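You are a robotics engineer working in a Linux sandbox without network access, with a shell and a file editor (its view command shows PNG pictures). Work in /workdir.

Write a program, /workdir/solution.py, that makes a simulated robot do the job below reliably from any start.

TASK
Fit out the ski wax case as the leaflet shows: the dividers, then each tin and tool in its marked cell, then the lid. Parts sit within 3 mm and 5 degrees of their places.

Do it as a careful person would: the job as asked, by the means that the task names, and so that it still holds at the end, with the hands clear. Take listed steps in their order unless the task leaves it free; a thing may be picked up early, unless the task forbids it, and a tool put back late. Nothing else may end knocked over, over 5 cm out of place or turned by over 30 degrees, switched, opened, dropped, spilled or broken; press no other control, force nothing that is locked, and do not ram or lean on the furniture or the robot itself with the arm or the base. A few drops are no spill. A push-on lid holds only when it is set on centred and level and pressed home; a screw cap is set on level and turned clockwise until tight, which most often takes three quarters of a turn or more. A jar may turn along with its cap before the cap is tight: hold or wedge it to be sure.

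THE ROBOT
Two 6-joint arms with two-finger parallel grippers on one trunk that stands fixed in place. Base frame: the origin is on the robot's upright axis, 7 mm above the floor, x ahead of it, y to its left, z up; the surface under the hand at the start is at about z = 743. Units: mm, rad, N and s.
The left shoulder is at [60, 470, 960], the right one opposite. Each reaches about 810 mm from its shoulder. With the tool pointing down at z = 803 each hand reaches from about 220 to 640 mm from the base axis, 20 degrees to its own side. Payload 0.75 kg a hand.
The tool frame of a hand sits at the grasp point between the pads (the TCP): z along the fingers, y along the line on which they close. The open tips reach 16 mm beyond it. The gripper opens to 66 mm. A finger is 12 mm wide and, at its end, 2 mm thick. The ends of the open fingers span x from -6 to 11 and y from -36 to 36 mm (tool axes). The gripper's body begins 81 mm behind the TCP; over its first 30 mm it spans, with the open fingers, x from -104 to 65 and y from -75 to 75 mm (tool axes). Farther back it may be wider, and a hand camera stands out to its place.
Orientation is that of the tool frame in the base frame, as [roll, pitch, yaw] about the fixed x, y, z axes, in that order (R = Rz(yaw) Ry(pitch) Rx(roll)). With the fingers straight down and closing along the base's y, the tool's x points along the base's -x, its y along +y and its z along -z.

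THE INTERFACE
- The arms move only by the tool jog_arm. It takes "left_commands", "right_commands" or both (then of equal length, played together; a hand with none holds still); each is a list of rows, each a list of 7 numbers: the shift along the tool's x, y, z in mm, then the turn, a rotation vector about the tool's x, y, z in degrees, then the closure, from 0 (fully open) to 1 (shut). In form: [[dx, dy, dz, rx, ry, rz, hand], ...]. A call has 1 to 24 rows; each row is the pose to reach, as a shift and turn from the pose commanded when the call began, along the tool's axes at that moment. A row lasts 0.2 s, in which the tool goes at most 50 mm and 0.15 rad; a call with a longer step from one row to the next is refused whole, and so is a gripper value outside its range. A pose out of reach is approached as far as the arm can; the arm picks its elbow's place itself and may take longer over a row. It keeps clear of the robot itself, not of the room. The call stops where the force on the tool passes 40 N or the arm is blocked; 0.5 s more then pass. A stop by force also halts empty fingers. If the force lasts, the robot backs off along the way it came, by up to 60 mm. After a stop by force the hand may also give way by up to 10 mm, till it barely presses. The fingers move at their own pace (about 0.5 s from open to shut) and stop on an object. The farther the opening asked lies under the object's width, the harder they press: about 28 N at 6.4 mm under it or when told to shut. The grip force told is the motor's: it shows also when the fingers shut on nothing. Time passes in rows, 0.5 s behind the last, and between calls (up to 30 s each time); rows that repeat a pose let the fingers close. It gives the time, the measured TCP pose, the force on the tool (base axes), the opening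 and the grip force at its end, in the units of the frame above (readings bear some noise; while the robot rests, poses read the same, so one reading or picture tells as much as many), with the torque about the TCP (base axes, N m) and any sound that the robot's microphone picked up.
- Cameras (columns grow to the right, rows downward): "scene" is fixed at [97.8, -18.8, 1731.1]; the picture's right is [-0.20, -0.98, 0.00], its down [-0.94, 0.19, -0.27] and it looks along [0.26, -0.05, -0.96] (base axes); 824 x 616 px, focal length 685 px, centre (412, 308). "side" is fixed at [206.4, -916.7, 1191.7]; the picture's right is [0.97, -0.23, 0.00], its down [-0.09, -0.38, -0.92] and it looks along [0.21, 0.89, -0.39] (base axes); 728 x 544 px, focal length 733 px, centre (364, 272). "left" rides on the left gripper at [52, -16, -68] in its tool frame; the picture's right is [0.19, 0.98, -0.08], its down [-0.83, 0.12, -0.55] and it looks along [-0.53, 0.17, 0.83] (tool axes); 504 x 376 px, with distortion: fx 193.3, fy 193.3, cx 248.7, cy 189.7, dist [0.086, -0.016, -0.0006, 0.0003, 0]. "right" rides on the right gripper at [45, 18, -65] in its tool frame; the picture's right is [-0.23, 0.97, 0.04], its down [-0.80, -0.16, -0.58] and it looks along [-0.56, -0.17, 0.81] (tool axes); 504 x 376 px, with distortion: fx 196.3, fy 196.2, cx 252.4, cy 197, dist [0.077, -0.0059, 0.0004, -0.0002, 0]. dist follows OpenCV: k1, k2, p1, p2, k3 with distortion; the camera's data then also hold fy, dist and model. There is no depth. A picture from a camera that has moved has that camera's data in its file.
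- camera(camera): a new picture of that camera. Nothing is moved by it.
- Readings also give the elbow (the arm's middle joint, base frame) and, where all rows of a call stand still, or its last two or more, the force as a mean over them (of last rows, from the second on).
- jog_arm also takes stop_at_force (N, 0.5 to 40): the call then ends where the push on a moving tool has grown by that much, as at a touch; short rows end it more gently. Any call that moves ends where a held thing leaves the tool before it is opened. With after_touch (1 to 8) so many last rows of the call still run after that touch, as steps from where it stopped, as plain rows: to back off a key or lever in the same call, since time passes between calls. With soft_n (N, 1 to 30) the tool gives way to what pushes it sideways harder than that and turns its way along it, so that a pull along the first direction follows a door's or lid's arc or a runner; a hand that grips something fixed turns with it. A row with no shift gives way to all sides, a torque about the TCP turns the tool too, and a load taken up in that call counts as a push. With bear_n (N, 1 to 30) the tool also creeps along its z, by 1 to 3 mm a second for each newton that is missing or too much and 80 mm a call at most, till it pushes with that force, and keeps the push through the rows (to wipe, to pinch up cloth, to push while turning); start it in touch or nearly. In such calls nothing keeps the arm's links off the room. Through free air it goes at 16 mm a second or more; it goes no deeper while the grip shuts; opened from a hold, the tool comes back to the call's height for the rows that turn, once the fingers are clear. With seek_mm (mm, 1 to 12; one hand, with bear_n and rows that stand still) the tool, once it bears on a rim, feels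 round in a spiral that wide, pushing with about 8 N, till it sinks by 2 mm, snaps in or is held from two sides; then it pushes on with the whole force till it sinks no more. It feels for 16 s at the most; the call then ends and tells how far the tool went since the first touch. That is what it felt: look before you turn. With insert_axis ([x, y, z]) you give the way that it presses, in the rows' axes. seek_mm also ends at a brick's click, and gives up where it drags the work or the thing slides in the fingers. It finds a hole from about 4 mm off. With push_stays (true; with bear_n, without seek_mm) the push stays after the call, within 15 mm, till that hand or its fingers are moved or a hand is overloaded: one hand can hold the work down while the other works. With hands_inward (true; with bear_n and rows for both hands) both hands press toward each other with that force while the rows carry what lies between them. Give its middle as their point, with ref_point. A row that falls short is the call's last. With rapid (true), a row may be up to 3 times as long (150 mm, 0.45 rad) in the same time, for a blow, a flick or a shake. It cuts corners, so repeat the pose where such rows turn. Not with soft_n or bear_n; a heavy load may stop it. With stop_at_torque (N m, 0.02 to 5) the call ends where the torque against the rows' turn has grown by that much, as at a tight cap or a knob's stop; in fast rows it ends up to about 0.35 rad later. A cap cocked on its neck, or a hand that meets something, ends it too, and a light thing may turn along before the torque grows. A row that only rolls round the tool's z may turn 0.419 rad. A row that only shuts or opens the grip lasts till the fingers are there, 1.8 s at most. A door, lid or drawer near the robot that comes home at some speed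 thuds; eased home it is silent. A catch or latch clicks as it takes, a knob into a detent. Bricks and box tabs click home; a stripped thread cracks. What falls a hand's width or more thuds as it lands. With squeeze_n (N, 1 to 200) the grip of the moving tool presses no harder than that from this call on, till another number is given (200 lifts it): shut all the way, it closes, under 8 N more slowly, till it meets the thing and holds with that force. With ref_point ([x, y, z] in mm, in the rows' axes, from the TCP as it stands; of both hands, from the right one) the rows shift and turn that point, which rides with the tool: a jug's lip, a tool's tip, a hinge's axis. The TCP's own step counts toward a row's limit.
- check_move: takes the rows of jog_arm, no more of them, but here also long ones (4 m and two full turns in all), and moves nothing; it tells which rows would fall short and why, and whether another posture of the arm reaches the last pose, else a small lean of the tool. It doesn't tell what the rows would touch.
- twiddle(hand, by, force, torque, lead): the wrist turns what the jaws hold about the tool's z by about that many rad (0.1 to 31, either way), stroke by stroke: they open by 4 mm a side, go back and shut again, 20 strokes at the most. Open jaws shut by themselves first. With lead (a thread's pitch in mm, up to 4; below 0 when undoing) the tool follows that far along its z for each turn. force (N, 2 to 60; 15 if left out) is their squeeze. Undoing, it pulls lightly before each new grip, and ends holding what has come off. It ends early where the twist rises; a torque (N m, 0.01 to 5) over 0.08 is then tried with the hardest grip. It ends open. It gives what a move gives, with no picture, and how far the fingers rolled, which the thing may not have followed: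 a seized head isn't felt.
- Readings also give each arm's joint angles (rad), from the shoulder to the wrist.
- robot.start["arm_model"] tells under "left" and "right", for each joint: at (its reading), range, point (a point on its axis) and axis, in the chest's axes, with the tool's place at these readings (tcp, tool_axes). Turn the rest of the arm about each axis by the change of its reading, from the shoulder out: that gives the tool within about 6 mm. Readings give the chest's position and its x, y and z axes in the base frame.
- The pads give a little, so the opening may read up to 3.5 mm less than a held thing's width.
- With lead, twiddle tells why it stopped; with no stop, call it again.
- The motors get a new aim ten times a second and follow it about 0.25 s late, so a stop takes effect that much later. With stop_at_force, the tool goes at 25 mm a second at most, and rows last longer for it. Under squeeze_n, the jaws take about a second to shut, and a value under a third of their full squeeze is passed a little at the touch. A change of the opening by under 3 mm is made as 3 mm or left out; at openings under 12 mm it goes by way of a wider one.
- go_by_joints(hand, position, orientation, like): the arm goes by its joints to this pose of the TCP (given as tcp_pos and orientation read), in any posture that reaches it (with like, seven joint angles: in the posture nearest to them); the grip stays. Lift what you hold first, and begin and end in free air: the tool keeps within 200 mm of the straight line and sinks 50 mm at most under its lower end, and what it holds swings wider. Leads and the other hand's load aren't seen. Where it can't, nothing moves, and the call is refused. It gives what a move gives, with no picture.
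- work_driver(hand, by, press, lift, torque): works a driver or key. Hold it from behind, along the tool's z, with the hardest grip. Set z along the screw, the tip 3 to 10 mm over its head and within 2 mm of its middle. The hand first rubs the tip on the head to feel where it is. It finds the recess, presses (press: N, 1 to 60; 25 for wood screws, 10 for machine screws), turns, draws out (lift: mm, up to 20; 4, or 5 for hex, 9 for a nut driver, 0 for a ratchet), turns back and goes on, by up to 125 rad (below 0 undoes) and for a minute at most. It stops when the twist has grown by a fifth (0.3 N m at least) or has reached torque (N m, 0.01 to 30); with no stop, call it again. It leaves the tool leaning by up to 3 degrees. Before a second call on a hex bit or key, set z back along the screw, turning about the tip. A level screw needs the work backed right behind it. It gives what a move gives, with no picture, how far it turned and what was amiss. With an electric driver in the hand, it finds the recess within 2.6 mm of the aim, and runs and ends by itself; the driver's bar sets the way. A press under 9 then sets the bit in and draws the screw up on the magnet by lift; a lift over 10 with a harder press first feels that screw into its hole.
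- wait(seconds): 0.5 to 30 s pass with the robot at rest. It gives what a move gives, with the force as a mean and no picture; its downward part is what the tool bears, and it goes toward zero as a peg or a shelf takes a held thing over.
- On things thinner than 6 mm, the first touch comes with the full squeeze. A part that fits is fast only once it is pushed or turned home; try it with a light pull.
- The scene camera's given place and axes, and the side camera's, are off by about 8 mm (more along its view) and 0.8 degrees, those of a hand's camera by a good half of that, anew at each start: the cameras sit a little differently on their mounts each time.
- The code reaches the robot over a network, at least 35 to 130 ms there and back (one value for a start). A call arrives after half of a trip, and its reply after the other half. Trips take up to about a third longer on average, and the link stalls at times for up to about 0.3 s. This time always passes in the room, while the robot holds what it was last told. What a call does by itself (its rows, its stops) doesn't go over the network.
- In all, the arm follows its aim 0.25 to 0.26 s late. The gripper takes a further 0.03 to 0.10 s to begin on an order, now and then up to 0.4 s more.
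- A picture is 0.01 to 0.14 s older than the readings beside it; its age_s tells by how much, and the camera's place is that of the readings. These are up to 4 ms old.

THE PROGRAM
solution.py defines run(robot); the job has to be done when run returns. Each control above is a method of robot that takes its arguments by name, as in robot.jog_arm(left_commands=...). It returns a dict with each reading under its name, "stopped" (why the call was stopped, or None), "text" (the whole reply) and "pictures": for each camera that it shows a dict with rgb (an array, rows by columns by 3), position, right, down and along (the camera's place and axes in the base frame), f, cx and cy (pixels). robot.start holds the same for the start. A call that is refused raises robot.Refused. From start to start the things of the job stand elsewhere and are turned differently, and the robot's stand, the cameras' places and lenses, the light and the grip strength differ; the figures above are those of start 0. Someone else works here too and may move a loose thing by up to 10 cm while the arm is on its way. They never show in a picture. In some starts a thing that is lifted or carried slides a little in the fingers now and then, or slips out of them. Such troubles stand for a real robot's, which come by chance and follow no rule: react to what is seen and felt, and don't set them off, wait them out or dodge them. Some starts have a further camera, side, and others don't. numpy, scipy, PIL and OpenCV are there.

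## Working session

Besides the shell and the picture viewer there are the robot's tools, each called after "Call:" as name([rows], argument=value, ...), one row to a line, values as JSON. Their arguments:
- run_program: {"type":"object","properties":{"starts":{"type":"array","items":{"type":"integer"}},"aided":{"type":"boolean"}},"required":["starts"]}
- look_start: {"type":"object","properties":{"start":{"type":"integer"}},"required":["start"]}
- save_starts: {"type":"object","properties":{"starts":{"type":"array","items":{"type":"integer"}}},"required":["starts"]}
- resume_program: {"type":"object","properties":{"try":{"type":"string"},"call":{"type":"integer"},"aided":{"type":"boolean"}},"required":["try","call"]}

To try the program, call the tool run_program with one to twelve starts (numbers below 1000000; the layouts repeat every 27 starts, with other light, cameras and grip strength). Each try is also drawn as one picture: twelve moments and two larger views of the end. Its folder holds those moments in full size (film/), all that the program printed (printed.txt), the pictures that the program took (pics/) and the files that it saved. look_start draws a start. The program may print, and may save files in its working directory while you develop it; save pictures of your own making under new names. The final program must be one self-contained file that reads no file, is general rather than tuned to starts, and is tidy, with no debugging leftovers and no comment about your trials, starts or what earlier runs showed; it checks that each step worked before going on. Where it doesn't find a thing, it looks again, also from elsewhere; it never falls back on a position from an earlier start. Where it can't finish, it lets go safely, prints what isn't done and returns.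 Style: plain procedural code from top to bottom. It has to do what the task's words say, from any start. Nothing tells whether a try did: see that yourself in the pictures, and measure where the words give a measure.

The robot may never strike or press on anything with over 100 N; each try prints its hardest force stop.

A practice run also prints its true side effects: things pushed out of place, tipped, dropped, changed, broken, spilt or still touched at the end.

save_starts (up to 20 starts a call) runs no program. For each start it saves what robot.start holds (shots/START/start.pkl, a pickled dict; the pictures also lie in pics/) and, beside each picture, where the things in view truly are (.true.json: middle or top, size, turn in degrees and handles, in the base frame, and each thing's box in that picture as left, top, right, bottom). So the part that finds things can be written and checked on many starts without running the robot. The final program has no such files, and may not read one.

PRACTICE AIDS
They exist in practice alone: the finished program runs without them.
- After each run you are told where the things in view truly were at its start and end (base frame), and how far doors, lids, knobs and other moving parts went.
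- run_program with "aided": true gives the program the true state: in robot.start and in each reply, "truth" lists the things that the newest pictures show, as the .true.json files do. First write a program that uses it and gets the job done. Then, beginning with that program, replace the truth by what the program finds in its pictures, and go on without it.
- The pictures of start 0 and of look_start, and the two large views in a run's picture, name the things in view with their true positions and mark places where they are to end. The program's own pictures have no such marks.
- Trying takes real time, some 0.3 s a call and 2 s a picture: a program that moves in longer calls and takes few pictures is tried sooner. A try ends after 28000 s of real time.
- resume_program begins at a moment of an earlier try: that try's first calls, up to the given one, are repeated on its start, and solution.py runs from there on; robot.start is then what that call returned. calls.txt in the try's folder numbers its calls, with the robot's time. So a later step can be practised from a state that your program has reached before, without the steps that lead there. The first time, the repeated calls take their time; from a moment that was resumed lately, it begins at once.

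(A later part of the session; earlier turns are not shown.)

```bash
cd /workdir && cat src/d_survey.py src/e_plan.py
```

```text
# ---------------------------------------------------------------- calibration and survey

def level(T, z):
    return shift(*T[:2, 3], z) @ turn('z', heading(T))


def set_scale(job, scale):
    shapes = make_shapes(scale)
    job['scale'] = scale
    for thing in job['parts'] + [job['case'], job['board'], job['stands'], job['leaflet']]:
        thing['shape'] = shapes[thing['kind']]


def solve_arms(job, arms):
    """Fits the arms' errors to their sightings of the case. Gives the kit's size factor and each sighting's miss."""
    def misses(u):
        parts = []
        for arm, errors in zip(arms, u[1:].reshape(len(arms), -1)):
            arm['errors'] = errors * ARM_SPREAD
            q, seen = (np.array(part) for part in zip(*arm['sightings']))
            seen[:, :3, 3] *= 1 + .03 * u[0]
            parts.append(untwist(inv(job['case']['T']) @ tool_pose(arm, q) @ camera_mount(arm) @ seen))
        return np.r_[(np.concatenate(parts) / [.25, .25, .4, .003, .003, .0015]).ravel(), u]

    u = np.concatenate([[0]] + [arm['errors'] / ARM_SPREAD for arm in arms])
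    u = least_squares(misses, u, max_nfev=3).x
    u = least_squares(misses, u, max_nfev=10, loss='cauchy', f_scale=3).x
    return 1 + .03 * u[0], norm(misses(u)[:-len(u)].reshape(-1, 6))


def sight_case(job, arm, q, picture):
    """Notes where a picture shows the case, first where the arm's model expects it and then farther round."""
    case, view = job['case'], placed_hand_view(arm, picture, q)
    guesses = [dict(case), dict(case, T=find_labels(view, case['T'], 70, np.arange(-9, 10, 3) * DEG, job['scale'])[1])]
    for guess, spread in itertools.product(guesses, ([3, 3, 5, .03, .03, .02], [1, 1, 2, .02, .02, .01])):
        guess['T'] = fit([view], guess, [], spread)
    best = max(guesses, key=lambda guess: edge_match([view], guess, []))
    if colour_match([view], best, [])[1] > .45 and edge_match([view], best, []) > .58:
        arm['sightings'].append((q, inv(view['T']) @ best['T']))


def register_scene(job, view):
    """Corrects the scene camera's pose by the board's plane and the case's place, and finds the board."""
    case, board, scale = job['case'], job['board'], job['scale']
    seen = fit([view], case, [], [3, 3, 15, .008, .008, .02])
    green = dict(view, rgb=np.dstack([100 * likeness(view['rgb'], 'felt')] * 3).astype(np.float32))
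    felt = dict(shape=make_shape(scale, [block(703, 293, 0, .1)], pitch=15))
    guesses = [fit([green], dict(felt, T=level(seen, seen[2, 3] - 15) @ turn('z', angle) @ shift(x, y)), [],
                   [10, 10, 6, .005, .005, .025]) for x, y, angle in grid([0, -30, 30], [35, 5, 65], [0, -.07, .07])]
    T = max(guesses, key=lambda T: edge_match([green], dict(felt, T=T), []))
    for picture, spread in ((green, [3, 3, 8, .006, .01, .006]), (view, [1, 1, 4, .008, .006, .002])):
        T = fit([picture], dict(felt, T=T), [], spread)
    T = T @ shift(z=-board['shape']['half'][2])
    board['T'] = level(T, -board['shape']['half'][2])
    view['T'], seen = board['T'] @ inv(T) @ view['T'], board['T'] @ inv(T) @ seen
    seen = fit([view], dict(case, T=level(seen, RIM / 2 * scale)), [], [3, 3, 0, 0, 0, .02])
    board['T'], view['T'] = case['T'] @ inv(seen) @ board['T'], case['T'] @ inv(seen) @ view['T']
    job['scene pose'] = view['T']
    job['leaflet']['T'] = board['T'] @ shift(0, 180, -4) @ turn('x', 65 * DEG) @ shift(0, 175 * scale, -13)
    job['stands']['T'] = board['T'] @ shift(*np.multiply([-235, -52.5, 8.5], scale))


def white_balance(job, views):
    """Colour gains that make the leaflet's paper grey in these views."""
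    leaflet = job['leaflet']
    points = apply(leaflet['T'], grid(np.linspace(-.7, .7, 20), np.linspace(-.8, .3, 14), [1]) * leaflet['shape']['half'])
    rgb = np.concatenate([sample(view['rgb'], project(view, points[in_sight(view, points, [])])) for view in views])
    if len(rgb) < 60:
        return np.ones(3)
    paper = np.median(rgb[rgb.min(1) >= np.median(rgb.min(1))], 0) + 1
    return np.minimum(paper.max() / paper, 1.3) ** .8


def ground_under(job, T):
    """The height of the felt or the table under a pose."""
    spot = apply(inv(job['board']['T']), T[:3, 3])
    return 0 if (abs(spot) < job['board']['shape']['half'])[:2].all() else TABLE * job['scale']


def lowest(thing):
    return apply(thing['T'], thing['shape']['corners'])[..., 2].min(-1)


def others_than(job, thing):
    return [other for other in job['parts'] + [job['case']] if other is not thing and other['T'] is not None]


def overlaps(a, b):
    def enters(one, other):
        depth = depth_outside(other['shape'], apply(inv(other['T']) @ one['T'], one['shape']['faces'][:, :3] * .8))
        thin = (one['kind'] in DIVIDERS) + (other['kind'] in DIVIDERS)
        return (depth < (-3, -1, 8)[thin]).mean() > (.12, .12, .2)[thin]
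    near = norm(a['T'][:3, 3] - b['T'][:3, 3]) < norm(a['shape']['half']) + norm(b['shape']['half'])
    return near and (enters(a, b) or enters(b, a))


def over_case(job, T, margin=0):
    return (abs(apply(inv(job['case']['T']), T[:3, 3])) < job['case']['shape']['half'] + margin)[:2].all()


def fallen_poses(kind):
    return [turn('x', np.pi / 2), turn('y', np.pi / 2)][:dict(lid=0, tin=1, long=1, short=1).get(kind, 2)]


def weigh(job, views, thing, T, spread):
    """A guess that the thing is at about T, with how well the views bear it out."""
    guess = dict(thing, T=T)
    others = [other for other in others_than(job, thing) if other['kind'] == 'case' or not overlaps(guess, other)]
    lean = .025 * spread if thing['kind'] == 'flask' else .002 * spread
    guess['T'] = fit(views[:1], guess, others, [spread, spread, 0, lean, lean, .6 * spread / thing['shape']['half'].max()])
    matches, shares = [], []
    for view in views:
        seen = dict(guess, T=fit([view], guess, others, [1.5, 1.5, 1, .01, .01, .01]))
        colour, share = colour_match([view], seen, others)
        spill = overflow(view, seen, others) * (.5 if thing['kind'] in DIVIDERS else .25) if 'novel' in view else 0
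        matches.append(edge_match([view], seen, others) * colour * (1 - spill))
        shares.append(share ** 2)
    doubt = max(0, .3 - sum(shares))
    guess['match'] = (np.dot(matches, shares) + doubt * (thing['match'] if T is thing['T'] else 0)) / (sum(shares) + doubt)
    return guess


def new_guesses(job, views, thing, rest):
    board, eye, guesses = job['board'], views[0]['T'][:3, 3], []
    unexplained = dict(views[0], free=views[0]['free'].copy())
    for other in [job['leaflet']] + ([] if thing['lifted'] else [job['case']]):
        mask_out(unexplained, apply(other['T'], other['shape']['corners'] * (.92 if other is job['leaflet'] else 1)), 3)
    for T in outline_candidates(unexplained, thing, rest, apply(board['T'], 30 * Y), abs(board['T'][:2, :2]) @ [450, 260]):
        ray = T[:3, 3] - eye
        for ground in (FLOOR, RIM)[:2 * thing['lifted']] if over_case(job, T) else (ground_under(job, T),):
            guess = weigh(job, views, thing, shift(*ray * ground / ray[2]) @ T, 5)
            guess['match'] *= (1 if rest[2, 2] > .9 else .85) * (.8 if over_case(job, T) else 1)
            guess['match'] *= np.interp((abs(apply(inv(board['T']), T[:3, 3]) - 40 * Y)[:2] - [400, 250]).max(), (0, 50), (1, .4))
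            if not any(overlaps(guess, part) for part in job['parts'] if part['seated']):
                guesses.append(guess)
    return guesses


def best_together(options):
    """Takes one guess or None from each list, so that no two overlap and they match best as a whole."""
    clashes, beam = {}, [(0, [])]
    for guesses in options:
        grown = [(total, chosen + [None]) for total, chosen in beam]
        for (total, chosen), guess in itertools.product(beam, [guess for guess in guesses if guess['match'] > .25]):
            for other in filter(None, chosen):
                if (id(guess), id(other)) not in clashes:
                    clashes[id(guess), id(other)] = overlaps(guess, other)
            if not any(clashes[id(guess), id(other)] for other in filter(None, chosen)):
                grown.append((total + (guess['match'] - .25) * (3 if guess['kind'] == 'lid' else 1), chosen + [guess]))
        beam = sorted(grown, key=lambda entry: -entry[0])[:400]
    return beam[0][1]


def survey(job, views):
    """Confirms where the loose parts are, and searches the first view for any that are not. None means not found."""
    loose = [thing for thing in job['parts'] if not thing['seated']]
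    guesses = {thing['name']: [] for thing in loose}
    mark_backdrop(views[0], job['board'], others_than(job, None))
    for thing, other in itertools.product(loose, loose):
        if other['T'] is not None and (other is thing or thing['kind'] == other['kind'] == 'tin' and len(views) > 1):
            guess = weigh(job, views, thing, other['T'], 2)
            moved = norm(apply(guess['T'] - other['T'], thing['shape']['corners'])).max() > 4
            guesses[thing['name']].append(guess if moved else dict(guess, T=other['T']))
    chosen = best_together([guesses[thing['name']] for thing in loose])
    for fallen, enough in ((False, .45), (True, .55)):
        unsure = {thing['name']: thing for thing, guess in zip(loose, chosen)
                  if (not guess or guess['match'] < enough) and not fallen
                  or fallen and thing['name'] in unsure and (thing['lifted'] or not guess or guess['match'] < enough)}
        for thing in unsure.values():
            for rest in fallen_poses(thing['kind']) if fallen else [np.eye(4)]:
                guesses[thing['name']] += new_guesses(job, views, thing, rest)
        chosen = best_together([guesses[thing['name']] for thing in loose])
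    for thing, guess in zip(loose, chosen):
        thing['T'], thing['match'] = (guess['T'], guess['match']) if guess else (None, 0)


# ---------------------------------------------------------------- planning

PAD = shift(3.75, 0, 10)
HOVER = 75


def hand_points(opening):
    """Points over the hand's surface in the tool frame, and the room that each should keep."""
    rings = FINGER.reshape(4, 4, 3)[:, [0, 1, 3, 2]]
    rings = np.concatenate([np.linspace(rings[0], rings[1], 14), rings[2:]])
    finger = np.linspace(rings, np.roll(rings, 1, 1), 3, endpoint=False).reshape(-1, 3) + Y * opening / 2
    body = np.concatenate([grid(*[np.linspace(a, b, int((b - a) / 25) + 2) for a, b in span]) for span in HAND_BOXES])
    return np.r_[finger, finger * [1, -1, 1], body], np.r_[np.zeros(2 * len(finger)), np.full(len(body), 5)]


def room(job, points, margins, things):
    """The least distance from the points to the table, board, leaflet and things, up to 30 mm."""
    least = min((points[:, 2] - margins).min() - TABLE * job['scale'], 30)
    for thing in things + [job['board'], job['stands'], job['leaflet']]:
        local = apply(inv(thing['T']), points)
        near = (abs(local) < thing['shape']['half'] + 30).all(1)
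        if near.any():
            least = min(least, (depth_outside(thing['shape'], local[near]) - margins[near]).min())
    return least


def symmetries(thing):
    return turn('z', np.arange(0, 360, dict(tin=15, long=360).get(thing['kind'], 180)) * DEG)


def seat(job, thing):
    height = thing['shape']['half'][2] + (FLOOR - RIM / 2) * job['scale']
    return (job['case']['T'] @ shift(*np.multiply(thing['cell'], job['scale']), height)
            @ turn('z', (thing['kind'] == 'short') * np.pi / 2))


def grasps(job, thing):
    """Tool poses in the thing's frame, each with the width between the pads and a cost."""
    top, around = thing['shape']['half'][2], range(0, 180, 15)
    width, *choices = {'long': (5, [-13, 19, -26, 32, -58, 58], [8.5], [0, 180], [0]),
                       'short': (5, [0, -8, 8, -36, 36, -50, 50], [8.5], [0], [0]),
                       'tin': (36, [0], [15, 9, 38], [0], [0]),
                       'flask': (25, [0], [10], around, [0]),
                       'lid': (26, [0], [10], around, [0])}.get(thing['kind'], (36, [0, -18, 18], [14, 8], [0], [0, -12, 12, -24, 24]))
    x, depth, bearing, roll, lean = grid(*choices, np.arange(-150, 151, 7.5)).T
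    poses = (shift(x * job['scale'], 0, top - depth) @ turn('z', bearing * DEG) @ turn('x', roll * DEG)
             @ turn('y', np.pi + lean * DEG) @ inv(PAD))
    return (poses, width * job['scale'] + abs(roll) * (.13 + depth / 60),
            (x / 40) ** 2 + np.minimum(abs(depth - depth[0]) / 8, 1) + abs(roll) / 3)


def posture_cost(arm, poses):
    """How awkward it is to work at these tool poses and above them; infinite where the arm can't."""
    cost, slant = np.full(poses.shape[:-2], np.inf), np.arccos(np.clip(-poses[..., 2, 2], -1, 1))
    able = (slant < 70 * DEG) & (abs(poses[..., 2, 1]) < .45)
    able[able] = apply(poses[able], np.concatenate([grid(*span) for span in HAND_BOXES]))[..., 2].min(1) > 0
    q, high = joints_for(arm, poses[able]), joints_for(arm, shift(z=45) @ poses[able])
    spare = np.minimum(joint_room(q), joint_room(high))
    cost[able] = np.where(spare > 0, (slant[able] / .6) ** 2 + (poses[able][:, 2, 1] / .25) ** 2
                          + (np.maximum(.3 - spare, 0) / .25) ** 2 + .03 * q[:, 5] ** 2, np.inf)
    return cost


def finger_room(job, thing, T, width, gaps=(7, 4.5, 3)):
    """The best opening at this tool pose, with the cost of how tight it is there."""
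    best = (np.inf, 0)
    for gap in gaps:
        narrow = 5 / gap ** 1.5 - 5 / gaps[0] ** 1.5
        if narrow < best[0]:
            points, margins = hand_points(width + 2 * gap)
            spare = room(job, apply(T, points), margins, others_than(job, thing))
            if spare > .5:
                best = min(best, (narrow + max(5 / spare ** 1.5 - .15, 0), width + 2 * gap))
    return best


def plan_carry(job, thing, goals, stops=()):
    """The first carry on the cheapest way to one of the goals; the thing may be set down at the stops. Or None."""
    G, widths, grasp_costs = grasps(job, thing)
    for k, width in enumerate(widths):
        points, margins = hand_points(width + 4)
        if (depth_outside(thing['shape'], apply(G[k], points[::2])) < margins[::2]).any():
            grasp_costs[k] = np.inf
    places = np.array([thing['T'], *goals, *stops])[:, None] @ symmetries(thing)
    tools = places[:, :, None] @ G
    costs = np.stack([posture_cost(arm, tools) + grasp_costs / 2 for arm in job['arms']], -1)
    is_goal, openings = np.isin(range(len(places)), range(1, len(goals) + 1)), {}
    while True:
        reach, to_go = costs.min(1), np.where(is_goal, 0, np.inf)
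        for _ in range(5 if len(stops) else 1):
            onward = (reach + to_go[:, None, None])[1:]
            total = reach + onward.min(0)
            to_go = np.where(is_goal, 0, total.min((1, 2)) + 3)
        if to_go[0] == np.inf:
            return None
        place, way = 0, []
        while not is_goal[place]:
            k, arm = np.unravel_index(total[place].argmin(), total.shape[1:])
            for place in (place, 1 + onward[:, k, arm].argmin()):
                way.append(((place, costs[place, :, k, arm].argmin(), k), arm))
        untried = {key for key, _ in way if key not in openings}
        for key in untried:
            tightness, openings[key] = finger_room(job, thing, tools[key], widths[key[2]],
                                                   (5, 3, 2) if is_goal[key[0]] else (7, 4.5, 3))
            costs[key] += tightness + (9 if is_goal[key[0]] and abs(G[key[2], 2, 1]) > .1 else 0)
        if not untried:
            (start, arm), (end, _) = way[:2]
            return dict(thing=thing, cost=to_go[0] - 3, arm=job['arms'][arm], grasp=G[start[2]], width=widths[start[2]], carries=len(way) // 2,
                        start=places[start[:2]], goal=places[end[:2]], release=openings[end])


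def free_stops(job, view, thing):
    """Poses on bare felt in which the thing would rest, near the middle where both arms reach."""
    half, board, spots, stops = thing['shape']['half'], job['board'], [], []
    mark_backdrop(view, board, others_than(job, None))
    taken = ((view['novel'] > .6) | (view['free'] == 0)).astype(np.float32)
    taken = cv2.morphologyEx(taken, cv2.MORPH_OPEN, np.ones((2, 2)))
    rests = turn('y', [0] if thing['T'][2, 2] > .7 or thing['kind'] in DIVIDERS else [0, np.pi / 2])
    places = apply(board['T'], grid(np.arange(-330, 331, 15), np.arange(-135, 136, 10), [0]))
    for x, y, _ in sorted(places, key=lambda p: np.hypot(p[0] - 60, abs(p[1]) + 470)):
        if len(spots) < 16 and all(np.hypot(x - a, y - b) > 20 + 3 * len(spots) for a, b in spots):
            for rest in rests:
                size = abs(rest[:3, :3]) @ half
                turns = np.arange(0, 360 / len(symmetries(thing)) if rest[2, 2] > .9 else 360, 15) * DEG
                poses = shift(x, y, size[2]) @ turn('z', heading(board['T']) + turns)
                footprint = grid(*[np.linspace(-h - 6, h + 6, int(h / 1.5) + 6) for h in size[:2]], [-size[2]])
                poses = poses[sample(taken, project(view, apply(poses, footprint))).max(1) < .5]
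                poses = poses[(abs(apply(inv(board['T']) @ poses, footprint)) < board['shape']['half'])[..., :2].all((1, 2))]
                stops += list(poses @ rest)
                if len(poses) and (x, y) not in spots:
                    spots.append((x, y))
    return stops


def travel(job, arm, T):
    """Takes the hand, and what it holds, to a pose in free air by way of a height that clears everything."""
    points, margins = hand_points(arm['width'])
    points, margins = points[::3], margins[::3]
    if arm['held']:
        load = apply(arm['hold'], arm['held']['shape']['edges'][::3, :3])
        points, margins = np.r_[points, load], np.r_[margins, np.zeros(len(load))]
    start, goal, things = tool_pose(arm), np.clip(joints_for(arm, T), LOWER, UPPER), others_than(job, arm['held'])
    count = int(max(norm(T[:3, 3] - start[:3, 3]) / 30, abs(goal - arm['q']).max() / .11)) + 2
    direct = tool_pose(arm, np.linspace(arm['q'], goal, count + 1))
    needed = min([16] + [room(job, apply(P, points), margins, things) - 2 for P in (start, T)])
    for height in (0, 50, 80, 110, 140, 170):
        poses = shift(z=np.maximum(height - apply(direct, points)[..., 2].min(1), 0)) @ direct
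        if all(room(job, apply(P, points), margins, things) >= needed for P in poses):
            break
    poses = np.concatenate([line(start, poses[0], 25), poses[1:], line(poses[-1], direct[-1], 25)])
    return follow(job, arm, joints_for(arm, poses))


def park(job, arm):
    """Takes the arm aside, out of the scene camera's view and the other arm's way."""
    if not arm['parked']:
        travel(job, arm, tool_pose(arm, parked_joints(arm)))
        arm['parked'] = go_by_joints(job, arm, parked_joints(arm))


def park_both(job):
    for arm in sorted(job['arms'], key=lambda arm: arm is job['worker']):
        park(job, arm)


def stand_by(job, arm, goal):
    """Brings the other hand's camera to where it sees the held thing go to its goal."""
    other, thing = other_arm(job, arm), arm['held']
    target = np.r_[(goal[:2, 3] + job['case']['T'][:2, 3]) / 2, 40]
    poses = looking_poses(other, target, (180, 220, 270, 330, 400), np.array([45, 58]) * DEG)
    q, eyes = joints_for(other, poses), (poses @ camera_mount(other))[:, :3, 3] - target
    points, margins = hand_points(OPEN)
    able = (joint_room(q) > .08) & (apply(poses, points[::5])[..., 2].min(1) > 95)
    costs = (norm(eyes) / 100 + 2 * abs(poses[:, 2, 1]) + .05 * q[:, 5] ** 2
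             + 3 * (thing['kind'] in DIVIDERS) * (unit(eyes) @ goal[:3, 0]) ** 2)
    working = joints_for(arm, shift(z=np.array([0, HOVER])) @ goal @ inv(arm['hold']))
    for k in sorted(np.flatnonzero(able), key=lambda k: costs[k]):
        if (all(arms_apart(other, p, arm, w) > 20 for p in np.linspace(q[k], other['q'], 8) for w in working)
                and room(job, apply(poses[k], points), margins, others_than(job, None)) > 20):
            note('  stand_by', eyes[k], costs[k])  #DBG
            return travel(job, other, poses[k])
    return False


def parked_joints(arm):
    return backward(turn('z', .2 * arm['side']) @ shift(260, 0, 120) @ turn('y', np.pi))
```

```bash
cd /workdir && cat src/f_ready.py src/g_work.py; cat dev/hooks.py
```

```text
# ---------------------------------------------------------------- getting ready

def calibration_postures(job, arm):
    """Ten postures, as unlike each other as may be, from which the hand's camera sees the case."""
    poses = looking_poses(arm, job['case']['T'][:3, 3], (200, 270), np.array([0, 18, 36]) * DEG)
    q = joints_for(arm, poses)
    q = q[(joint_room(q) > .12) & (abs(q[:, [3, 5]]) < [1.1, 2.6]).all(1) & (poses[:, 2, 3] > 135) & (poses[:, 2, 2] < -.72)
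          & (apply(inv(job['case']['T']), poses[:, :3, 3])[:, 1] < 50)]
    weighted, chosen = q * [2, 2, 1.5, 1.5, 1.5, .7], [0]
    for _ in range(10):
        chosen.append(norm(weighted[:, None] - weighted[chosen]).min(1).argmax())
    return sorted(q[chosen[1:]], key=lambda posture: posture[5])


def calibrate(job):
    """Finds the case, and by it the true poses of both arms and all cameras, and the kit's size. False if that fails."""
    case, picture = job['case'], job['robot'].camera(camera='scene')['pictures']['scene']
    lowering = shift(z=205 - job['arms'][0]['shoulder'][2, 3])
    view = make_view(picture, lowering @ camera_pose(picture))
    value, case['T'] = find_labels(view, shift(420, 0, RIM / 2 * job['scale']), 330, np.arange(0, 360, 5) * DEG, job['scale'])
    if value < .45:
        return False
    shots = []
    for arm in job['arms']:
        arm.update(base=lowering @ arm['shoulder'], sightings=[], errors=0 * ARM_SPREAD, gains=np.ones(3))
        for q in calibration_postures(job, arm):
            step = untwist(inv(forward(arm['q'])) @ forward(q))
            count = int(max(norm(step[:3]) / 38, norm(step[3:]) / .12, abs(q - arm['q']).max() / .12)) + 3
            poses = tool_pose(arm, np.linspace(arm['q'], q, count)[1:])
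            poses[:, 2, 3] = np.maximum(poses[:, 2, 3], 135)
            follow(job, arm, joints_for(arm, poses))
            shots.append((arm, job['robot'].camera(camera=arm['name'])['pictures'][arm['name']], arm['q']))
            sight_case(job, arm, arm['q'], shots[-1][1])
            if arm['sightings']:
                solve_arms(job, [arm])
        move(job, arm, shift(z=max(160 - tool_pose(arm)[2, 3], 0)) @ tool_pose(arm), 30)
        arm['parked'] = go_by_joints(job, arm, parked_joints(arm))
        if len(arm['sightings']) < 6:
            return False
    factor, misses = solve_arms(job, job['arms'])
    rise = shift(z=RIM / 2 * job['scale'] * (factor - 1))
    case['T'] = rise @ case['T']
    for arm in job['arms']:
        arm['base'] = rise @ arm['base']
    set_scale(job, job['scale'] * factor)
    register_scene(job, view)
    job['scene gains'] = white_balance(job, [view])
    for arm in job['arms']:
        arm['gains'] = white_balance(job, [placed_hand_view(*shot) for shot in shots if shot[0] is arm])
    note('calibrated', job['scale'], len(misses), np.percentile(misses, [50, 80, 100]), edge_match([view], job['board'], []))  #DBG
    return np.percentile(misses, 80) < 6


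def look_over(job, views=()):
    """With both arms aside, brings the case and all loose parts up to date. Gives the scene's view."""
    park_both(job)
    view = scene_view(job)
    find_case(job, view)
    survey(job, [view, *views])
    snap(job, 'survey', [view], [round(t['match'], 2) for t in job['parts'] if not t['seated']])  #DBG
    return view


def find_case(job, view):
    """Checks in the scene's view that the case is where it was, and searches round there if not."""
    case = job['case']
    inside = [thing for thing in job['parts'] if thing['seated']]

    def trial(T, spread):
        riding = [dict(thing, T=T @ inv(case['T']) @ thing['T']) for thing in inside]
        T = fit([view], dict(case, T=T), riding, [spread, spread, 0, 0, 0, spread / 150])
        return edge_match([view], dict(case, T=T), riding) * colour_match([view], dict(case, T=T), riding)[0], T

    value, T = trial(case['T'], 3)
    note('find_case', value, untwist(inv(case['T']) @ T))  #DBG
    if value < .42:
        starts = [nudged(case['T'], [x, y, 0, 0, 0, angle]) for x, y, angle in
                  grid(range(-100, 101, 25), range(-100, 101, 25), np.arange(-.5, .51, .25)) if np.hypot(x, y) < 115]
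        value, T = trial(max((trial(T, 12) for T in starts), key=lambda found: found[0])[1], 3)
    if norm(apply(T - case['T'], case['shape']['corners'])).max() > 3:
        move_case(job, T)


def move_case(job, T):
    for thing in job['parts']:
        if thing['seated']:
            thing['T'] = T @ inv(job['case']['T']) @ thing['T']
    job['case']['T'] = T


def track_case(job, views):
    """Refines the case's pose from a hand's views. False if it isn't there."""
    case, others = job['case'], others_than(job, job['case'])
    T = fit(views, case, others, [2, 2, 0, 0, 0, .012])
    value = edge_match(views, dict(case, T=T), others)
    note('  track_case', value, untwist(inv(case['T']) @ T) * [1, 1, 1, 57, 57, 57])  #DBG
    if value > .4:
        move_case(job, T)
    return value > .4


# ---------------------------------------------------------------- picking and placing

def refine(job, views, thing):
    """Refines a loose part's pose, and which way round it is, from close views. False if the last doesn't show it."""
    others, guesses = others_than(job, thing), []
    lean = .12 if thing['kind'] == 'flask' or thing['lifted'] else .006
    spin = 0 if thing['kind'] == 'tin' and abs(thing['T'][2, 2]) > .9 else .6 / thing['shape']['half'].max()
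    for flip in turn('z', [0, np.pi] if thing['kind'] == 'long' else [0]):
        guess = dict(thing, T=thing['T'] @ flip)
        for spread in (4, 1.5):
            guess['T'] = fit(views, guess, others, [spread, spread, 1.5 + 15 * lean, lean, lean, spin * spread])
        guesses.append(guess)
    best = max(guesses, key=lambda guess: edge_match(views, guess, others))
    edges, (colour, share) = edge_match(views[-1:], best, others), colour_match(views[-1:], best, others)
    note('  refine', thing['name'], edges, colour, share, best['T'][:3, 3] - thing['T'][:3, 3], lowest(best))  #DBG
    if edges > .42 and colour > .5 and share > .1:
        thing['T'] = best['T']
        return True
    return False


def approach(job, plan):
    """Brings the open fingers round the thing, looking at it on the way. False if it isn't there or can't be reached."""
    arm, thing, views = plan['arm'], plan['thing'], []
    job['worker'], thing['T'], arm['opening'] = arm, plan['start'], OPEN
    for height, back in ((HOVER + 15, 35), (HOVER - 20, 0)):
        T = thing['T'] @ plan['grasp']
        travel(job, arm, shift(*back * unit(T[:2, 0]), height) @ T)
        views.append(hand_view(job, arm))
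    found = refine(job, views, thing)
    for other in others_than(job, thing)[:-1]:
        if not other['seated'] and depth_outside(other['shape'], apply(inv(other['T']), T[:3, 3])) < 50:
            refine(job, views, other)
    snap(job, 'pick ' + thing['name'], views, found)  #DBG
    T = thing['T'] @ plan['grasp']
    tightness, opening = finger_room(job, thing, T, plan['width'])
    if not found or tightness == np.inf or joint_room(joints_for(arm, T)) < -.03 or T[:3, 1] @ tool_pose(arm)[:3, 1] < .8:
        return False
    over = apply(thing['T'], thing['shape']['corners'])[:, 2].max() - apply(T, FINGER)[:, 2].min()
    arm['opening'] = opening
    move(job, arm, shift(z=over + 10) @ T, 6, within=2)
    views.append(hand_view(job, arm))
    found = refine(job, views, thing)
    snap(job, 'last look', views[-1:], found)  #DBG
    T = thing['T'] @ plan['grasp']
    return found and move(job, arm, T, 4, within=1.5) and norm(tool_pose(arm)[:3, 3] - T[:3, 3]) < 4


def pick(job, plan):
    """Grips the thing and lifts it. False if the hand comes up empty."""
    arm, thing = plan['arm'], plan['thing']
    if approach(job, plan):
        opening = arm['opening']
        set_fingers(job, arm, 0)
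        slid = untwist(inv(tool_pose(arm)) @ thing['T'] @ plan['grasp'])
        note('  gripped', arm['width'], plan['width'], slid)  #DBG
        if -4 - 20 * abs(plan['grasp'][2, 1]) < arm['width'] - plan['width'] < 3:
            arm.update(held=thing, hold=twist(slid * [1, 0, 1, 0, 1, 0]) @ inv(plan['grasp']))
            thing['lifted'] = True
            work_loose(job, arm)
        else:
            set_fingers(job, arm, opening)
    T = tool_pose(arm)
    move(job, arm, shift(z=HOVER + (plan['start'] @ plan['grasp'])[2, 3] - T[2, 3]) @ T, 15)
    return still_held(arm)


def work_loose(job, arm):
    """Lifts the held thing a little, twisting it to and fro where it sticks."""
    T = tool_pose(arm)
    move(job, arm, shift(z=14) @ T, 5)
    for angle in (.04, .07, .1):
        if tool_pose(arm)[2, 3] < T[2, 3] + 10 and still_held(arm):
            note('  stuck', tool_pose(arm)[2, 3] - T[2, 3], arm['force'])  #DBG
            poses = [nudged(T, [0, 0, 16, 0, 0, angle * np.sin(k * np.pi / 3)]) for k in range(1, 13)]
            follow(job, arm, joints_for(arm, np.array(poses)))


def still_held(arm):
    if arm['held'] and arm['width'] < (2.5 if arm['held']['kind'] in DIVIDERS else 8):
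        note('LOST', arm['held']['name'], arm['held']['T'][:3, 3])  #DBG
        arm['held'] = None
    return arm['held'] is not None


def track_held(job, arm, views):
    """Measures how the thing lies between the pads, where it may have slid or swung."""
    thing, pad = arm['held'], tool_pose(arm) @ PAD
    others, spin = others_than(job, thing), .02 if thing['kind'] in ('flask', 'lid') else .004

    def trial(roll, swing, spread):
        guess = dict(thing, T=pad @ turn('y', swing) @ inv(pad) @ thing['T'] @ turn('x', roll))
        guess['T'] = fit(views, guess, others, [spread, .4 + 8 * abs(roll), spread, .004 + abs(roll) / 3, spread / 50, spin], pad[:3, :3])
        return edge_match(views, guess, others) - .01 * spread, guess['T']

    skew = np.arcsin(arm['hold'][1, 2]) * np.sign(arm['hold'][1, 1])
    trials = [trial(roll, 0, spread) for roll in ([0, skew / 2, skew] if abs(skew) > .05 else [0]) for spread in (.5, 4)]
    if max(value for value, _ in trials) < .55:
        trials += [trial(0, swing, 7) for swing in (-.6, -.3, 0, .3, .6)]
    value, T = max(trials, key=lambda entry: entry[0])
    note('  held', [t[0] for t in trials], untwist(inv(pad) @ T @ inv(thing['T']) @ pad) * [1, 1, 1, 57, 57, 57], arm['width'])  #DBG
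    thing['T'], arm['hold'] = T, inv(tool_pose(arm)) @ T


def watch(job, arm, thing):
    """Views from both hands, by which the case's pose is brought up to date. None if they don't show it there."""
    case, others = job['case'], others_than(job, job['case'])
    views = [hand_view(job, one) for one in (arm, other_arm(job, arm)) if not one['parked']]
    if not track_case(job, views[-1:] if thing['kind'] == 'lid' else views[:1]):
        snap(job, 'no case', views)  #DBG
        return None
    for view in views[1:]:
        T = fit([view], case, others, [1, 1, 1, .004, .004, .004])
        note('  side', edge_match([view], dict(case, T=T), others), untwist(inv(case['T']) @ T) * [1, 1, 1, 57, 57, 57])  #DBG
        view['T'] = case['T'] @ inv(T) @ view['T']
    return views


def height_over(thing, goal):
    """How far the thing's highest-standing corner is above its place."""
    return apply(thing['T'] - goal, thing['shape']['corners'])[:, 2].max()


def sink(job, arm, goal, height, sway=0.0, step=2.5):
    """Lowers the held thing steadily to a height over the goal, swaying it so that it finds its way."""
    start = arm['held']['T'][2, 3] - goal[2, 3]
    k = np.arange(24 if sway else min(int(abs(start - height) / step) + 2, 24))
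    path = goal @ shift(sway * np.sin(.82 * k), sway * np.sin(.55 * k), np.linspace(start, height, len(k) + 1)[1:])
    follow(job, arm, joints_for(arm, path @ inv(arm['hold'])))
    return still_held(arm)


def let_go(job, arm, opening):
    arm['held'] = None
    send(job, arm, [arm['q'] + friction(arm['q'])[0]])
    set_fingers(job, arm, max(opening, arm['width'] + 5))
    T = tool_pose(arm)
    move(job, arm, shift(z=25) @ T, 5)
    move(job, arm, shift(z=HOVER) @ T, 20)
    set_fingers(job, arm, OPEN)


def insert(job, arm, cell):
    """Lowers the held thing into its place stage by stage, backing up and swaying it where it catches."""
    thing, depth = arm['held'], (RIM - FLOOR) * job['scale']
    stages = [HOVER - 10, depth - 8, -8] if thing['kind'] == 'lid' else [depth + 9, depth - 6, depth - 18, -3]
    close_fit, sway = thing['kind'] in DIVIDERS + ('lid',), 0
    while stages and sway < 3:
        if not sink(job, arm, job['case']['T'] @ cell, stages[0], sway, 1 if close_fit else 2.5):
            return False
        if thing['kind'] != 'lid' or stages[0] > depth:
            views = watch(job, arm, thing)
            if not views:
                return False
            track_held(job, arm, views)
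            snap(job, 'insert ' + thing['name'], views, stages[0], sway)  #DBG
        goal = job['case']['T'] @ cell
        height = height_over(thing, goal)
        note('  stage', stages[0], height, untwist(inv(goal) @ thing['T']) * [1, 1, 1, 57, 57, 57], arm['force'])  #DBG
        if stages[0] > depth or height < max(stages[0] + 4, 2):
            stages, sway = stages[1:], 0
        else:
            sway += .5
            sink(job, arm, goal, height + 4)
    return not stages


def check_seat(job, views, thing):
    """Marks the thing as seated if the views show it in its place."""
    others = others_than(job, thing)
    place = min(seat(job, thing) @ symmetries(thing), key=lambda T: norm(untwist(inv(T) @ thing['T'])[3:]))
    play = .5 if thing['kind'] in DIVIDERS else 1.2
    home = dict(thing, T=fit(views, dict(thing, T=place), others, [play, play, .4, .004, .004, play / 80]))
    loose = dict(thing, T=fit(views, thing, others, [3, 3, 4, .06, .06, .03]))
    values = [edge_match(views, guess, others) for guess in (home, loose)]
    off = untwist(inv(place) @ loose['T'])
    thing['seated'] = (colour_match(views, home, others)[0] > .6 and values[0] > .4
                       and (values[0] > values[1] - .1 or norm(off[:3]) < 2.8 and norm(off[3:5]) < 4 * DEG))
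    thing['T'] = (home if thing['seated'] else loose)['T']
    snap(job, 'placed ' + thing['name'], views, thing['seated'], values, off * [1, 1, 1, 57, 57, 57])  #DBG


def put_in(job, plan):
    """Takes the held thing to its seat and lets it go there."""
    arm, thing, cell = plan['arm'], plan['thing'], inv(job['case']['T']) @ plan['goal']
    travel(job, arm, shift(z=HOVER - 20 * (thing['kind'] in DIVIDERS)) @ plan['goal'] @ inv(arm['hold']))
    if not still_held(arm):
        return
    stand_by(job, arm, plan['goal'])
    views = watch(job, arm, thing)
    if views:
        track_held(job, arm, views)
        snap(job, 'hover ' + thing['name'], views)  #DBG
        if insert(job, arm, cell):
            let_go(job, arm, plan['release'])
            views = [hand_view(job, one) for one in job['arms']] if thing['kind'] == 'lid' else watch(job, arm, thing)
            if views:
                check_seat(job, views, thing)
    if still_held(arm):
        raise Stuck


def put_down(job, plan):
    arm = plan['arm']
    travel(job, arm, shift(z=HOVER) @ plan['goal'] @ inv(arm['hold']))
    if still_held(arm):
        track_held(job, arm, [hand_view(job, arm)])
        if sink(job, arm, plan['goal'], 8, step=10):
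            sink(job, arm, plan['goal'], -3)
        let_go(job, arm, plan['release'])


class Stuck(Exception):
    pass


def choose_carry(job, view, things):
    """The next carry for any of the things: straight to its seat if that is easy, else by way of a free spot."""
    plans = []
    for thing in things:
        plans.append(plan_carry(job, thing, [seat(job, thing)]))
        if plans[-1] and plans[-1]['cost'] < 6:
            return plans[-1]
    plans += [plan_carry(job, thing, [seat(job, thing)], free_stops(job, view, thing)) for thing in things]
    return min(filter(None, plans), key=lambda plan: plan['cost'], default=None)


def fit_out(job):
    for step in sorted({thing['step'] for thing in job['parts']}):
        for _ in range(8):
            due = [thing for thing in job['parts'] if thing['step'] == step and not thing['seated']]
            if not due:
                break
            view = look_over(job)
            plan = choose_carry(job, view, [thing for thing in due if thing['T'] is not None])
            note('PLAN', plan and [plan['thing']['name'], plan['arm']['name'], plan['cost'], plan['carries'], plan['release'], np.arccos(-plan['grasp'][2, 2]) / DEG, (plan['grasp'] @ PAD)[:3, 3]])  #DBG
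            if not plan:
                return
            if pick(job, plan):
                (put_in if plan['carries'] == 1 else put_down)(job, plan)
        else:
            return


def new_job(robot):
    start = robot.start
    job = dict(robot=robot, arms=[make_arm(start, 'left', 1), make_arm(start, 'right', -1)], worker=None,
               case=dict(name='case', kind='case', colour='walnut', seated=False),
               **{kind: dict(kind=kind) for kind in ('board', 'stands', 'leaflet')},
               parts=[dict(zip(('step', 'name', 'kind', 'colour', 'cell'), part), T=None, match=0, seated=False, lifted=False)
                      for part in PARTS])
    set_scale(job, .96)
    take_readings(job, start)
    return job


def run(robot):
    job = new_job(robot)
    for arm in job['arms']:
        arm['parked'] = go_by_joints(job, arm, parked_joints(arm))
    try:
        if calibrate(job) or calibrate(job):
            fit_out(job)
        park_both(job)
    except Stuck:
        pass
    print('not done:', [thing['name'] for thing in job['parts'] if not thing['seated']][:1])


# ---- development hooks
import pickle as _pk, time as _tm, traceback as _tb
_LOG=open('log.txt','w');_N=[0,0,0.,None,_tm.time()]
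def _f(a):
    if isinstance(a,(float,np.floating)): return '%.2f'%a
    if isinstance(a,np.ndarray) and a.ndim==1: return '['+' '.join('%.1f'%x for x in a)+']'
    if isinstance(a,(list,tuple)): return '('+' '.join(map(_f,a))+')'
    return str(a)
def note(*a): print(*map(_f,a),file=_LOG,flush=True)
def snap(job,tag,views,*a):
    _N[0]+=1;note('#%d c%d t%d'%(_N[0],_N[1],_N[2]),tag,*a)
    V=[{**{k:x for k,x in v.items() if k!='novel'},'rgb':cv2.imencode('.png',v['rgb'].astype('u1'))[1],'free':cv2.imencode('.png',v['free'])[1]} for v in views]
    _pk.dump(({k:x for k,x in job.items() if k not in('robot','last scene')},tag,V,_N[3]),open('snap%03d.pkl'%_N[0],'wb'))
class _R:
    def __init__(s,r): s.r=r;s.start=r.start;s.Refused=r.Refused
    def __getattr__(s,n):
        def f(**k):
            _N[1]+=1;r=getattr(s.r,n)(**k);_N[2]=r.get('time',_N[2]);_N[3]=r.get('truth',_N[3])
            if r.get('stopped'): note('STOPPED',n,r['stopped'])
            for l in r.get('text','').split('\n'):
                if 'sound' in l or 'heard' in l: note('SOUND',l)
            return r
        return f
_run=run
def run(robot):
    try: _run(_R(robot))
    except Exception: note(_tb.format_exc());raise
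    finally: note('END',_N[1],_N[2],_tm.time()-_N[4],_tm.process_time())
```

```bash
cd /workdir/dev && cat ed.py lib.py show.py sm.py moved.py scan.py ev1.py; ls; ls ../runs
```

```text
import glob
def F(k): return glob.glob(f'/workdir/src/{k}_*.py')[0]
def sub(k,a,b):
    s=open(F(k)).read();assert s.count(a)==1,(k,s.count(a),a);open(F(k),'w').write(s.replace(a,b))
def put(code,after=None):
    """replace (or insert after function `after`) top-level functions"""
    import re
    for fn in re.split(r'\n\n\n(?=def )',code.strip('\n')):
        name=fn[4:fn.index('(')]
        for key,ins in ((name,0),(after,1)):
            hit=[f for f in glob.glob('/workdir/src/*.py') if f'\ndef {key}(' in open(f).read()]
            if hit: break
        s=open(hit[0]).read();a=s.index(f'\ndef {key}(')+1;m=re.search(r'\n\n\n(?=\S)|\n*\Z',s[a:]);b=a+m.start()
        open(hit[0],'w').write(s[:b]+'\n\n\n'+fn+s[b:] if ins else s[:a]+fn+s[b:]);after=name
def drop(*names):
    import re
    for key in names:
        f=[f for f in glob.glob('/workdir/src/*.py') if f'\ndef {key}(' in open(f).read()][0]
        s=open(f).read();a=s.index(f'\ndef {key}(')+1;m=re.search(r'\n\n\n(?=\S)|\n*\Z',s[a:]);open(f,'w').write(s[:a]+s[a+m.end():])
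import glob,sys,time
from common import *
for f in sorted(glob.glob('/workdir/src/[a-y]_*.py')): exec(compile(open(f).read(),f,'exec'))
np.set_printoptions(suppress=True,precision=2,linewidth=200)
def draw(view,things,sc=2,crop=None,col=(0,255,255)):
    im=cv2.resize(view['rgb'].astype('u1'),None,fx=sc,fy=sc,interpolation=cv2.INTER_CUBIC)
    for t in things:
        _,px,n,_=visible_edges(view,t,[o for o in things if o is not t])
        for p,m in zip((px+.5)*sc-.5,n):
            d=m[::-1]*[1,-1]*1.5;cv2.line(im,((p-d)*16).astype(int),((p+d)*16).astype(int),t.get('col',col),1,cv2.LINE_AA,4)
    if crop is not None:
        c=(project(view,np.array(crop[0],float))*sc).astype(int);w,h=crop[1:];im=np.pad(im,((h,h),(w,w),(0,0)));c=np.clip(c,0,[im.shape[1]-2*w,im.shape[0]-2*h]);im=im[c[1]+h//2:c[1]+h//2+h,c[0]+w//2:c[0]+w//2+w]
    return im
def loadpic(f):
    c=json.load(open(f[:-3]+'json'));c['rgb']=cv2.imread(f)[...,::-1].copy();return c
TN={'long divider':'long divider','short divider':'short divider','brush':'black ski brush','cork':'waxing cork','flask':'orange cleaner flask','lid':'wax case lid','case':'ski wax case','board':'green project board',**{c+' tin':c+' wax tin' for c in TIN_CELLS}}
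def loadjob(s):
    job,v,hv=pickle.load(open(f"/workdir/dev/job{s}.pkl","rb"));upg(job)
    for w in hv+[v]: w['rgb']=w['rgb'].astype('f')
    return job,v,hv
def trueposes(job,tr):
    tt=lambda t:shift(*t['centre'])@turn('z',t['yaw']*DEG)
    A=job['case']['T']@inv(tt([t for t in tr if t['name']=='ski wax case'][0]))
    return {n:[(A@tt(t),t['tilt']) for t in tr if t['name']==m] for n,m in TN.items()}
def setup_true(s):
    job,v,hv=loadjob(s);P=trueposes(job,truth(s))
    for p in job['parts']: p['T'],p['tilt']=P[p['name']].pop()
    al=job['parts']+[job['case'],job['board']]
    for p in job['parts']:
        p['T0']=p['T'];p['T']=fit(hv+[v],p,[o for o in al if o is not p],[2,2,.3,.002,.002,.02])
    return job,v,hv
def _f(a):
    if isinstance(a,(float,np.floating)): return '%.2f'%a
    if isinstance(a,np.ndarray) and a.ndim==1: return '['+' '.join('%.1f'%x for x in a)+']'
    if isinstance(a,(list,tuple)): return '('+' '.join(map(_f,a))+')'
    return str(a)
def note(*a): print(*map(_f,a))
def snap(*a): pass
def loadsnap(run,n):
    job,tag,V,tr=pickle.load(open(glob.glob(f'/workdir/runs/*{run}')[-1]+f'/snap{n:03d}.pkl','rb'));upg(job);job["truth"]=tr
    for v in V: v['rgb']=cv2.imdecode(v['rgb'],1).astype('f');v['free']=cv2.imdecode(v['free'],0)
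    return job,tag,V
def upg(job):
    if 'stands' not in job:
        job['stands']=dict(kind='stands',T=job['board']['T']@shift(*np.multiply([-235,-52.5,8.5],job['scale'])))
        job['leaflet']['T']=job['leaflet']['T']@shift(z=-13)
    set_scale(job,job['scale'])
def why(job,th):
    G,w,gc=grasps(job,th)
    for nm,T in (('start',th['T']),('seat',seat(job,th))):
        tools=(T@symmetries(th))[:,None]@G
        for arm in job['arms']:
            c=posture_cost(arm,tools);idx=np.argwhere(c<np.inf);best=None
            for s,k in idx:
                pts,m=hand_points(w[k]+6);P=apply(tools[s,k],pts)
                r={o.get('name',o['kind']):(depth_outside(o['shape'],apply(inv(o['T']),P))-m).min() for o in others_than(job,th)+[job['board'],job['stands'],job['leaflet'],dict(th,T=T,name='self')]}
                n=min(r,key=r.get)
                if not best or r[n]>best[0]: best=(r[n],n,np.arccos(-G[k][2,2])/DEG,(G[k]@PAD)[:3,3],c[s,k])
            note('   ',th['name'],nm,arm['name'],len(idx),best)
# show.py run:n,n,n ... [-raw] [-s scale] : overlay sheet -> v/a.png
from lib import *
ims=[];A=sys.argv[1:];sc=float(A[A.index('-s')+1]) if '-s' in A else 1
for a in A:
    if ':' not in a: continue
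    run,ns=a.split(':')
    for n in ns.split(','):
        job,tag,V=loadsnap(run.replace('_','_start'),int(n))
        for v in V:
            im=draw(v,[] if '-raw' in A else others_than(job,None),sc,(job['board']['T'][:3,3],int(504*sc),int(376*sc)) if v['dist'] is None else None)
            ims.append(cv2.putText(np.ascontiguousarray(im),f'{run}:{n} {tag}',(5,im.shape[0]-8),0,.5,(255,255,0),1))
sheet(ims,'a',min(len(ims),int(3.1/sc)))
# sm.py RUN : one line per start: part(arm,cost,carries) with retries etc.
import sys,glob,re
for d in sorted(glob.glob(f'/workdir/runs/{sys.argv[1]}_start*'),key=lambda d:int(d.split('start')[1])):
    o=[]
    for l in open(d+'/log.txt'):
        w=l.split()
        if l.startswith('calibrated'): o.append('cal%s/%s'%(w[2],w[-1]))
        elif l.startswith('PLAN'):
            m=re.match(r'PLAN \((\w+).*?(left|right) (\S+) (\d+)',l)
            o.append(' NOPLAN' if not m else ' %s%s%s'%(m[1][:3],'*'*(int(m[4])-1),'(%.0f)'%float(m[3]) if float(m[3])>9 else ''))
        elif l[0]=='#':
            if w[3]=='insert' and float(w[-1])>0: o.append('~')
            elif w[3] in('pick','last') and w[-1]=='False': o.append('?'+w[0])
            elif w[3]=='placed' and 'False' in l: o.append('!UNSEATED'+w[0])
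            elif w[3]=='no': o.append('!NOCASE'+w[0])
            elif w[3]=='survey' and re.search(r'[( ]0[ )]',l): o.append(' MISSING'+w[0])
        elif w and w[0] in('LOST','STOPPED','SOUND','REFUSED','Traceback','stuck') or l[:2].isupper() and w[0]!='END': o.append('<'+w[0]+'>')
        elif w and w[0]=='held':
            v=[float(x) for x in re.search(r'\[(.*?)\]',l)[1].split()]
            if max(map(abs,v[:3]))>3 or max(map(abs,v[3:]))>4: o.append('{%.0f,%.0f,%.0f°}'%(v[0],v[2],max(v[3:],key=abs)))
        elif l.startswith('END'): o.append(' | %ds %dmin'%(float(w[2]),float(w[3])/60))
    print(d.split('start')[1]+':',''.join(o))
# moved.py run : when did things truly move (aided runs)
from lib import *
for run in sys.argv[1:]:
  last={}
  for f in sorted(glob.glob(glob.glob(f'/workdir/runs/*'+run.replace('_','_start'))[-1]+'/snap*.pkl')):
    job,tag,V,tr=pickle.load(open(f,'rb'))
    for t in tr or []:
        if 'divider' in t['name']: continue
        c=np.array(t['centre']);n=t['name']
        held=[a['held']['name'] for a in job['arms'] if a['held']]
        if n in last and norm(c-last[n][0])>2.5 and not any(TN[h]==n for h in held) and not any(TN[p['name']]==n and p['lifted'] for p in job['parts']): print(run,last[n][1],f[-7:-4],tag,n,c-last[n][0],t['tilt'])
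        last[n]=c,f[-7:-4]
import os;os.environ['OMP_NUM_THREADS']=os.environ['OPENBLAS_NUM_THREADS']='1'
from lib import *
def truejob(s):
    d=start(s);tr={t['name']:t for t in truth(s)};b=tr['green project board'];k=b['size'][0]/720;c=tr['ski wax case'];z0=c['foot_top_z'][0]
    job=dict(case=dict(name='case',kind='case',colour='walnut',seated=False),board=dict(kind='board'),leaflet=dict(kind='leaflet'),parts=[dict(step=st,name=n,kind=kd,colour=co,cell=ce,T=None,match=0,seated=False,lifted=False) for st,n,kd,co,ce in PARTS],scale=k)
    job['arms']=[make_arm(d,'left',1),make_arm(d,'right',-1)];take_readings(job,d)
    for a in job['arms']: a['base']=shift(z=-z0)@a['shoulder'];a['parked']=True;a['q']=parked_joints(a)
    job['case']['T']=shift(*c['centre'][:2],16*k)@turn('z',c['yaw']*DEG);job['board']['T']=shift(*b['centre'][:2],-4*k)@turn('z',b['yaw']*DEG)
    job['leaflet']['T']=job['board']['T']@shift(0,180,-4)@turn('x',65*DEG)@shift(0,175*k);upg(job)
    P=trueposes(job,truth(s))
    for p in job['parts']: p['T']=P[p['name']].pop(0)[0] if P[p['name']] else None
    return job,d,z0
def fake(job,d,z0):
    v=make_view(dict(d['pictures']['scene'],rgb=np.full_like(d['pictures']['scene']['rgb'],90)),shift(z=-z0)@camera_pose(d['pictures']['scene']))
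    for t in others_than(job,None): mask_out(v,apply(t['T'],t['shape']['corners']),1)
    for x,y in grid([-49,49],[-67.5,-22.5,22.5,67.5])*job['scale']: mask_out(v,apply(job['stands']['T'],grid([x-6,x+6],[y-9,y+9],[-4,4])),1)
    return v
def one(s):
    job,d,z0=truejob(s);o=[]
    for th in job['parts']:
        if th['T'] is not None:
            p=plan_carry(job,th,[seat(job,th)])
            if not p or p['cost']>7: p=plan_carry(job,th,[seat(job,th)],free_stops(job,fake(job,d,z0),th))
            if not p or p['cost']>7 or p['carries']>1: o.append(th['name'][:3]+':'+('%s%.0f@%d%s%s'%(p['arm']['name'][0],p['cost'],np.arccos(-p['grasp'][2,2])/DEG,'R'*round(abs(p['grasp'][2,1])/.2),'*'*(p['carries']-1)) if p else '-----'))
        th['T']=seat(job,th);th['seated']=True
    return '%d %s'%(s,' '.join(o))
if __name__=='__main__':
    from multiprocessing import Pool
    print('\n'.join(Pool(2).map(one,[int(a) for a in sys.argv[1:]] or range(27),1)))
import os;os.environ['OMP_NUM_THREADS']=os.environ['OPENBLAS_NUM_THREADS']='1'
from lib import *
from prep import newjob
cv2.setNumThreads(1)
def check(job,tr,v):
    P=trueposes(job,tr);bad=[]
    for n in P:
      for T,_ in P[n]:
        L=[p for p in job['parts'] if p['name']==n]
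        if not L: continue
        e=min(999 if p['T'] is None else norm(T[:2,3]-p['T'][:2,3]) for p in L);t=dict(L[0],T=T);c,sh=colour_match([v],t,[])
        if e>8 and sh>.9: t['T']=fit([v],t,[],[3,3,0,0,0,.01]);bad.append('%s e%d m%d true e%d c%d o%d'%(n,e,100*L[0]['match'],100*edge_match([v],t,[]),100*colour_match([v],t,[])[0],100*overflow(v,t,[])))
    return bad
def one(s):
    if s<0: job,v,hv=loadjob(~s);s=~s
    else:
        d=start(s);tr={t['name']:t for t in truth(s)};k=tr['green project board']['size'][0]/720;c=tr['ski wax case'];z0=c['foot_top_z'][0]
        job=newjob();set_scale(job,k);job['arms']=[make_arm(d,'left',1),make_arm(d,'right',-1)];take_readings(job,d)
        for a in job['arms']: a['base']=shift(z=-z0)@a['shoulder']
        v=make_view(d['pictures']['scene'],shift(z=-z0)@pickle.load(open('cams.pkl','rb'))[s]);mask_arms(v,job['arms'])
        job['case']['T']=shift(*c['centre'][:2],16*k)@turn('z',c['yaw']*DEG);register_scene(job,v)
        if colour_match([v],job['case'],[])[1]<.3: return
    v['rgb']=np.minimum(v['rgb']*white_balance(job,[v]),255).astype('f');survey(job,[v]);b=check(job,truth(s),v)
    if b: print(s,'%.2f'%edge_match([v],job['board'],[]),b,flush=True)
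    if b:
        w=dict(v,rgb=draw(v,others_than(job,None),2,None,(255,0,255)).astype('f'),focal=v['focal']*2,centre=v['centre']*2+.5)
        return cv2.putText(rectify(w,job['board']['T']@shift(0,20)@turn('z',-np.pi/2),(220,420),1.1)[0].astype('u1'),str(s),(5,20),0,.7,(0,255,255),2)
if __name__=='__main__':
    from multiprocessing import Pool
    ims=[i for i in Pool(2).map(one,[int(a) for a in sys.argv[1:]] or [~s for s in (0,8,21,25,10,14,17,4)]+allstarts(),1) if i is not None];print(len(ims));sheet(ims[:6],'a',2)
Ts.pkl
Ts2.pkl
__pycache__
ba1.py
ba2.py
base0.py
cal1.pkl
cal1.py
cal2.py
cal3.pkl
cal3.py
cams.pkl
col1.py
common.py
ed.py
ev1.py
ev1.txt
ev2.py
fin.pkl
fin1.py
hooks.py
job0.pkl
job10.pkl
job14.pkl
job17.pkl
job21.pkl
job25.pkl
job4.pkl
job8.pkl
kin0.py
lib.py
moved.py
ov.py
ov2.py
ov3.py
prep.py
scan.py
show.py
sm.py
t.py
t2.py
vis0.py
003_start21
005_start0
006_start0
007_start11
007_start12
007_start19
007_start2
007_start22
007_start9
008_start1
010_start0
010_start10
010_start14
010_start17
010_start21
010_start25
010_start4
010_start8
011_start0
011_start14
012_start0
012_start13
012_start14
012_start17
012_start20
012_start21
012_start25
012_start3
012_start5
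012_start8
```

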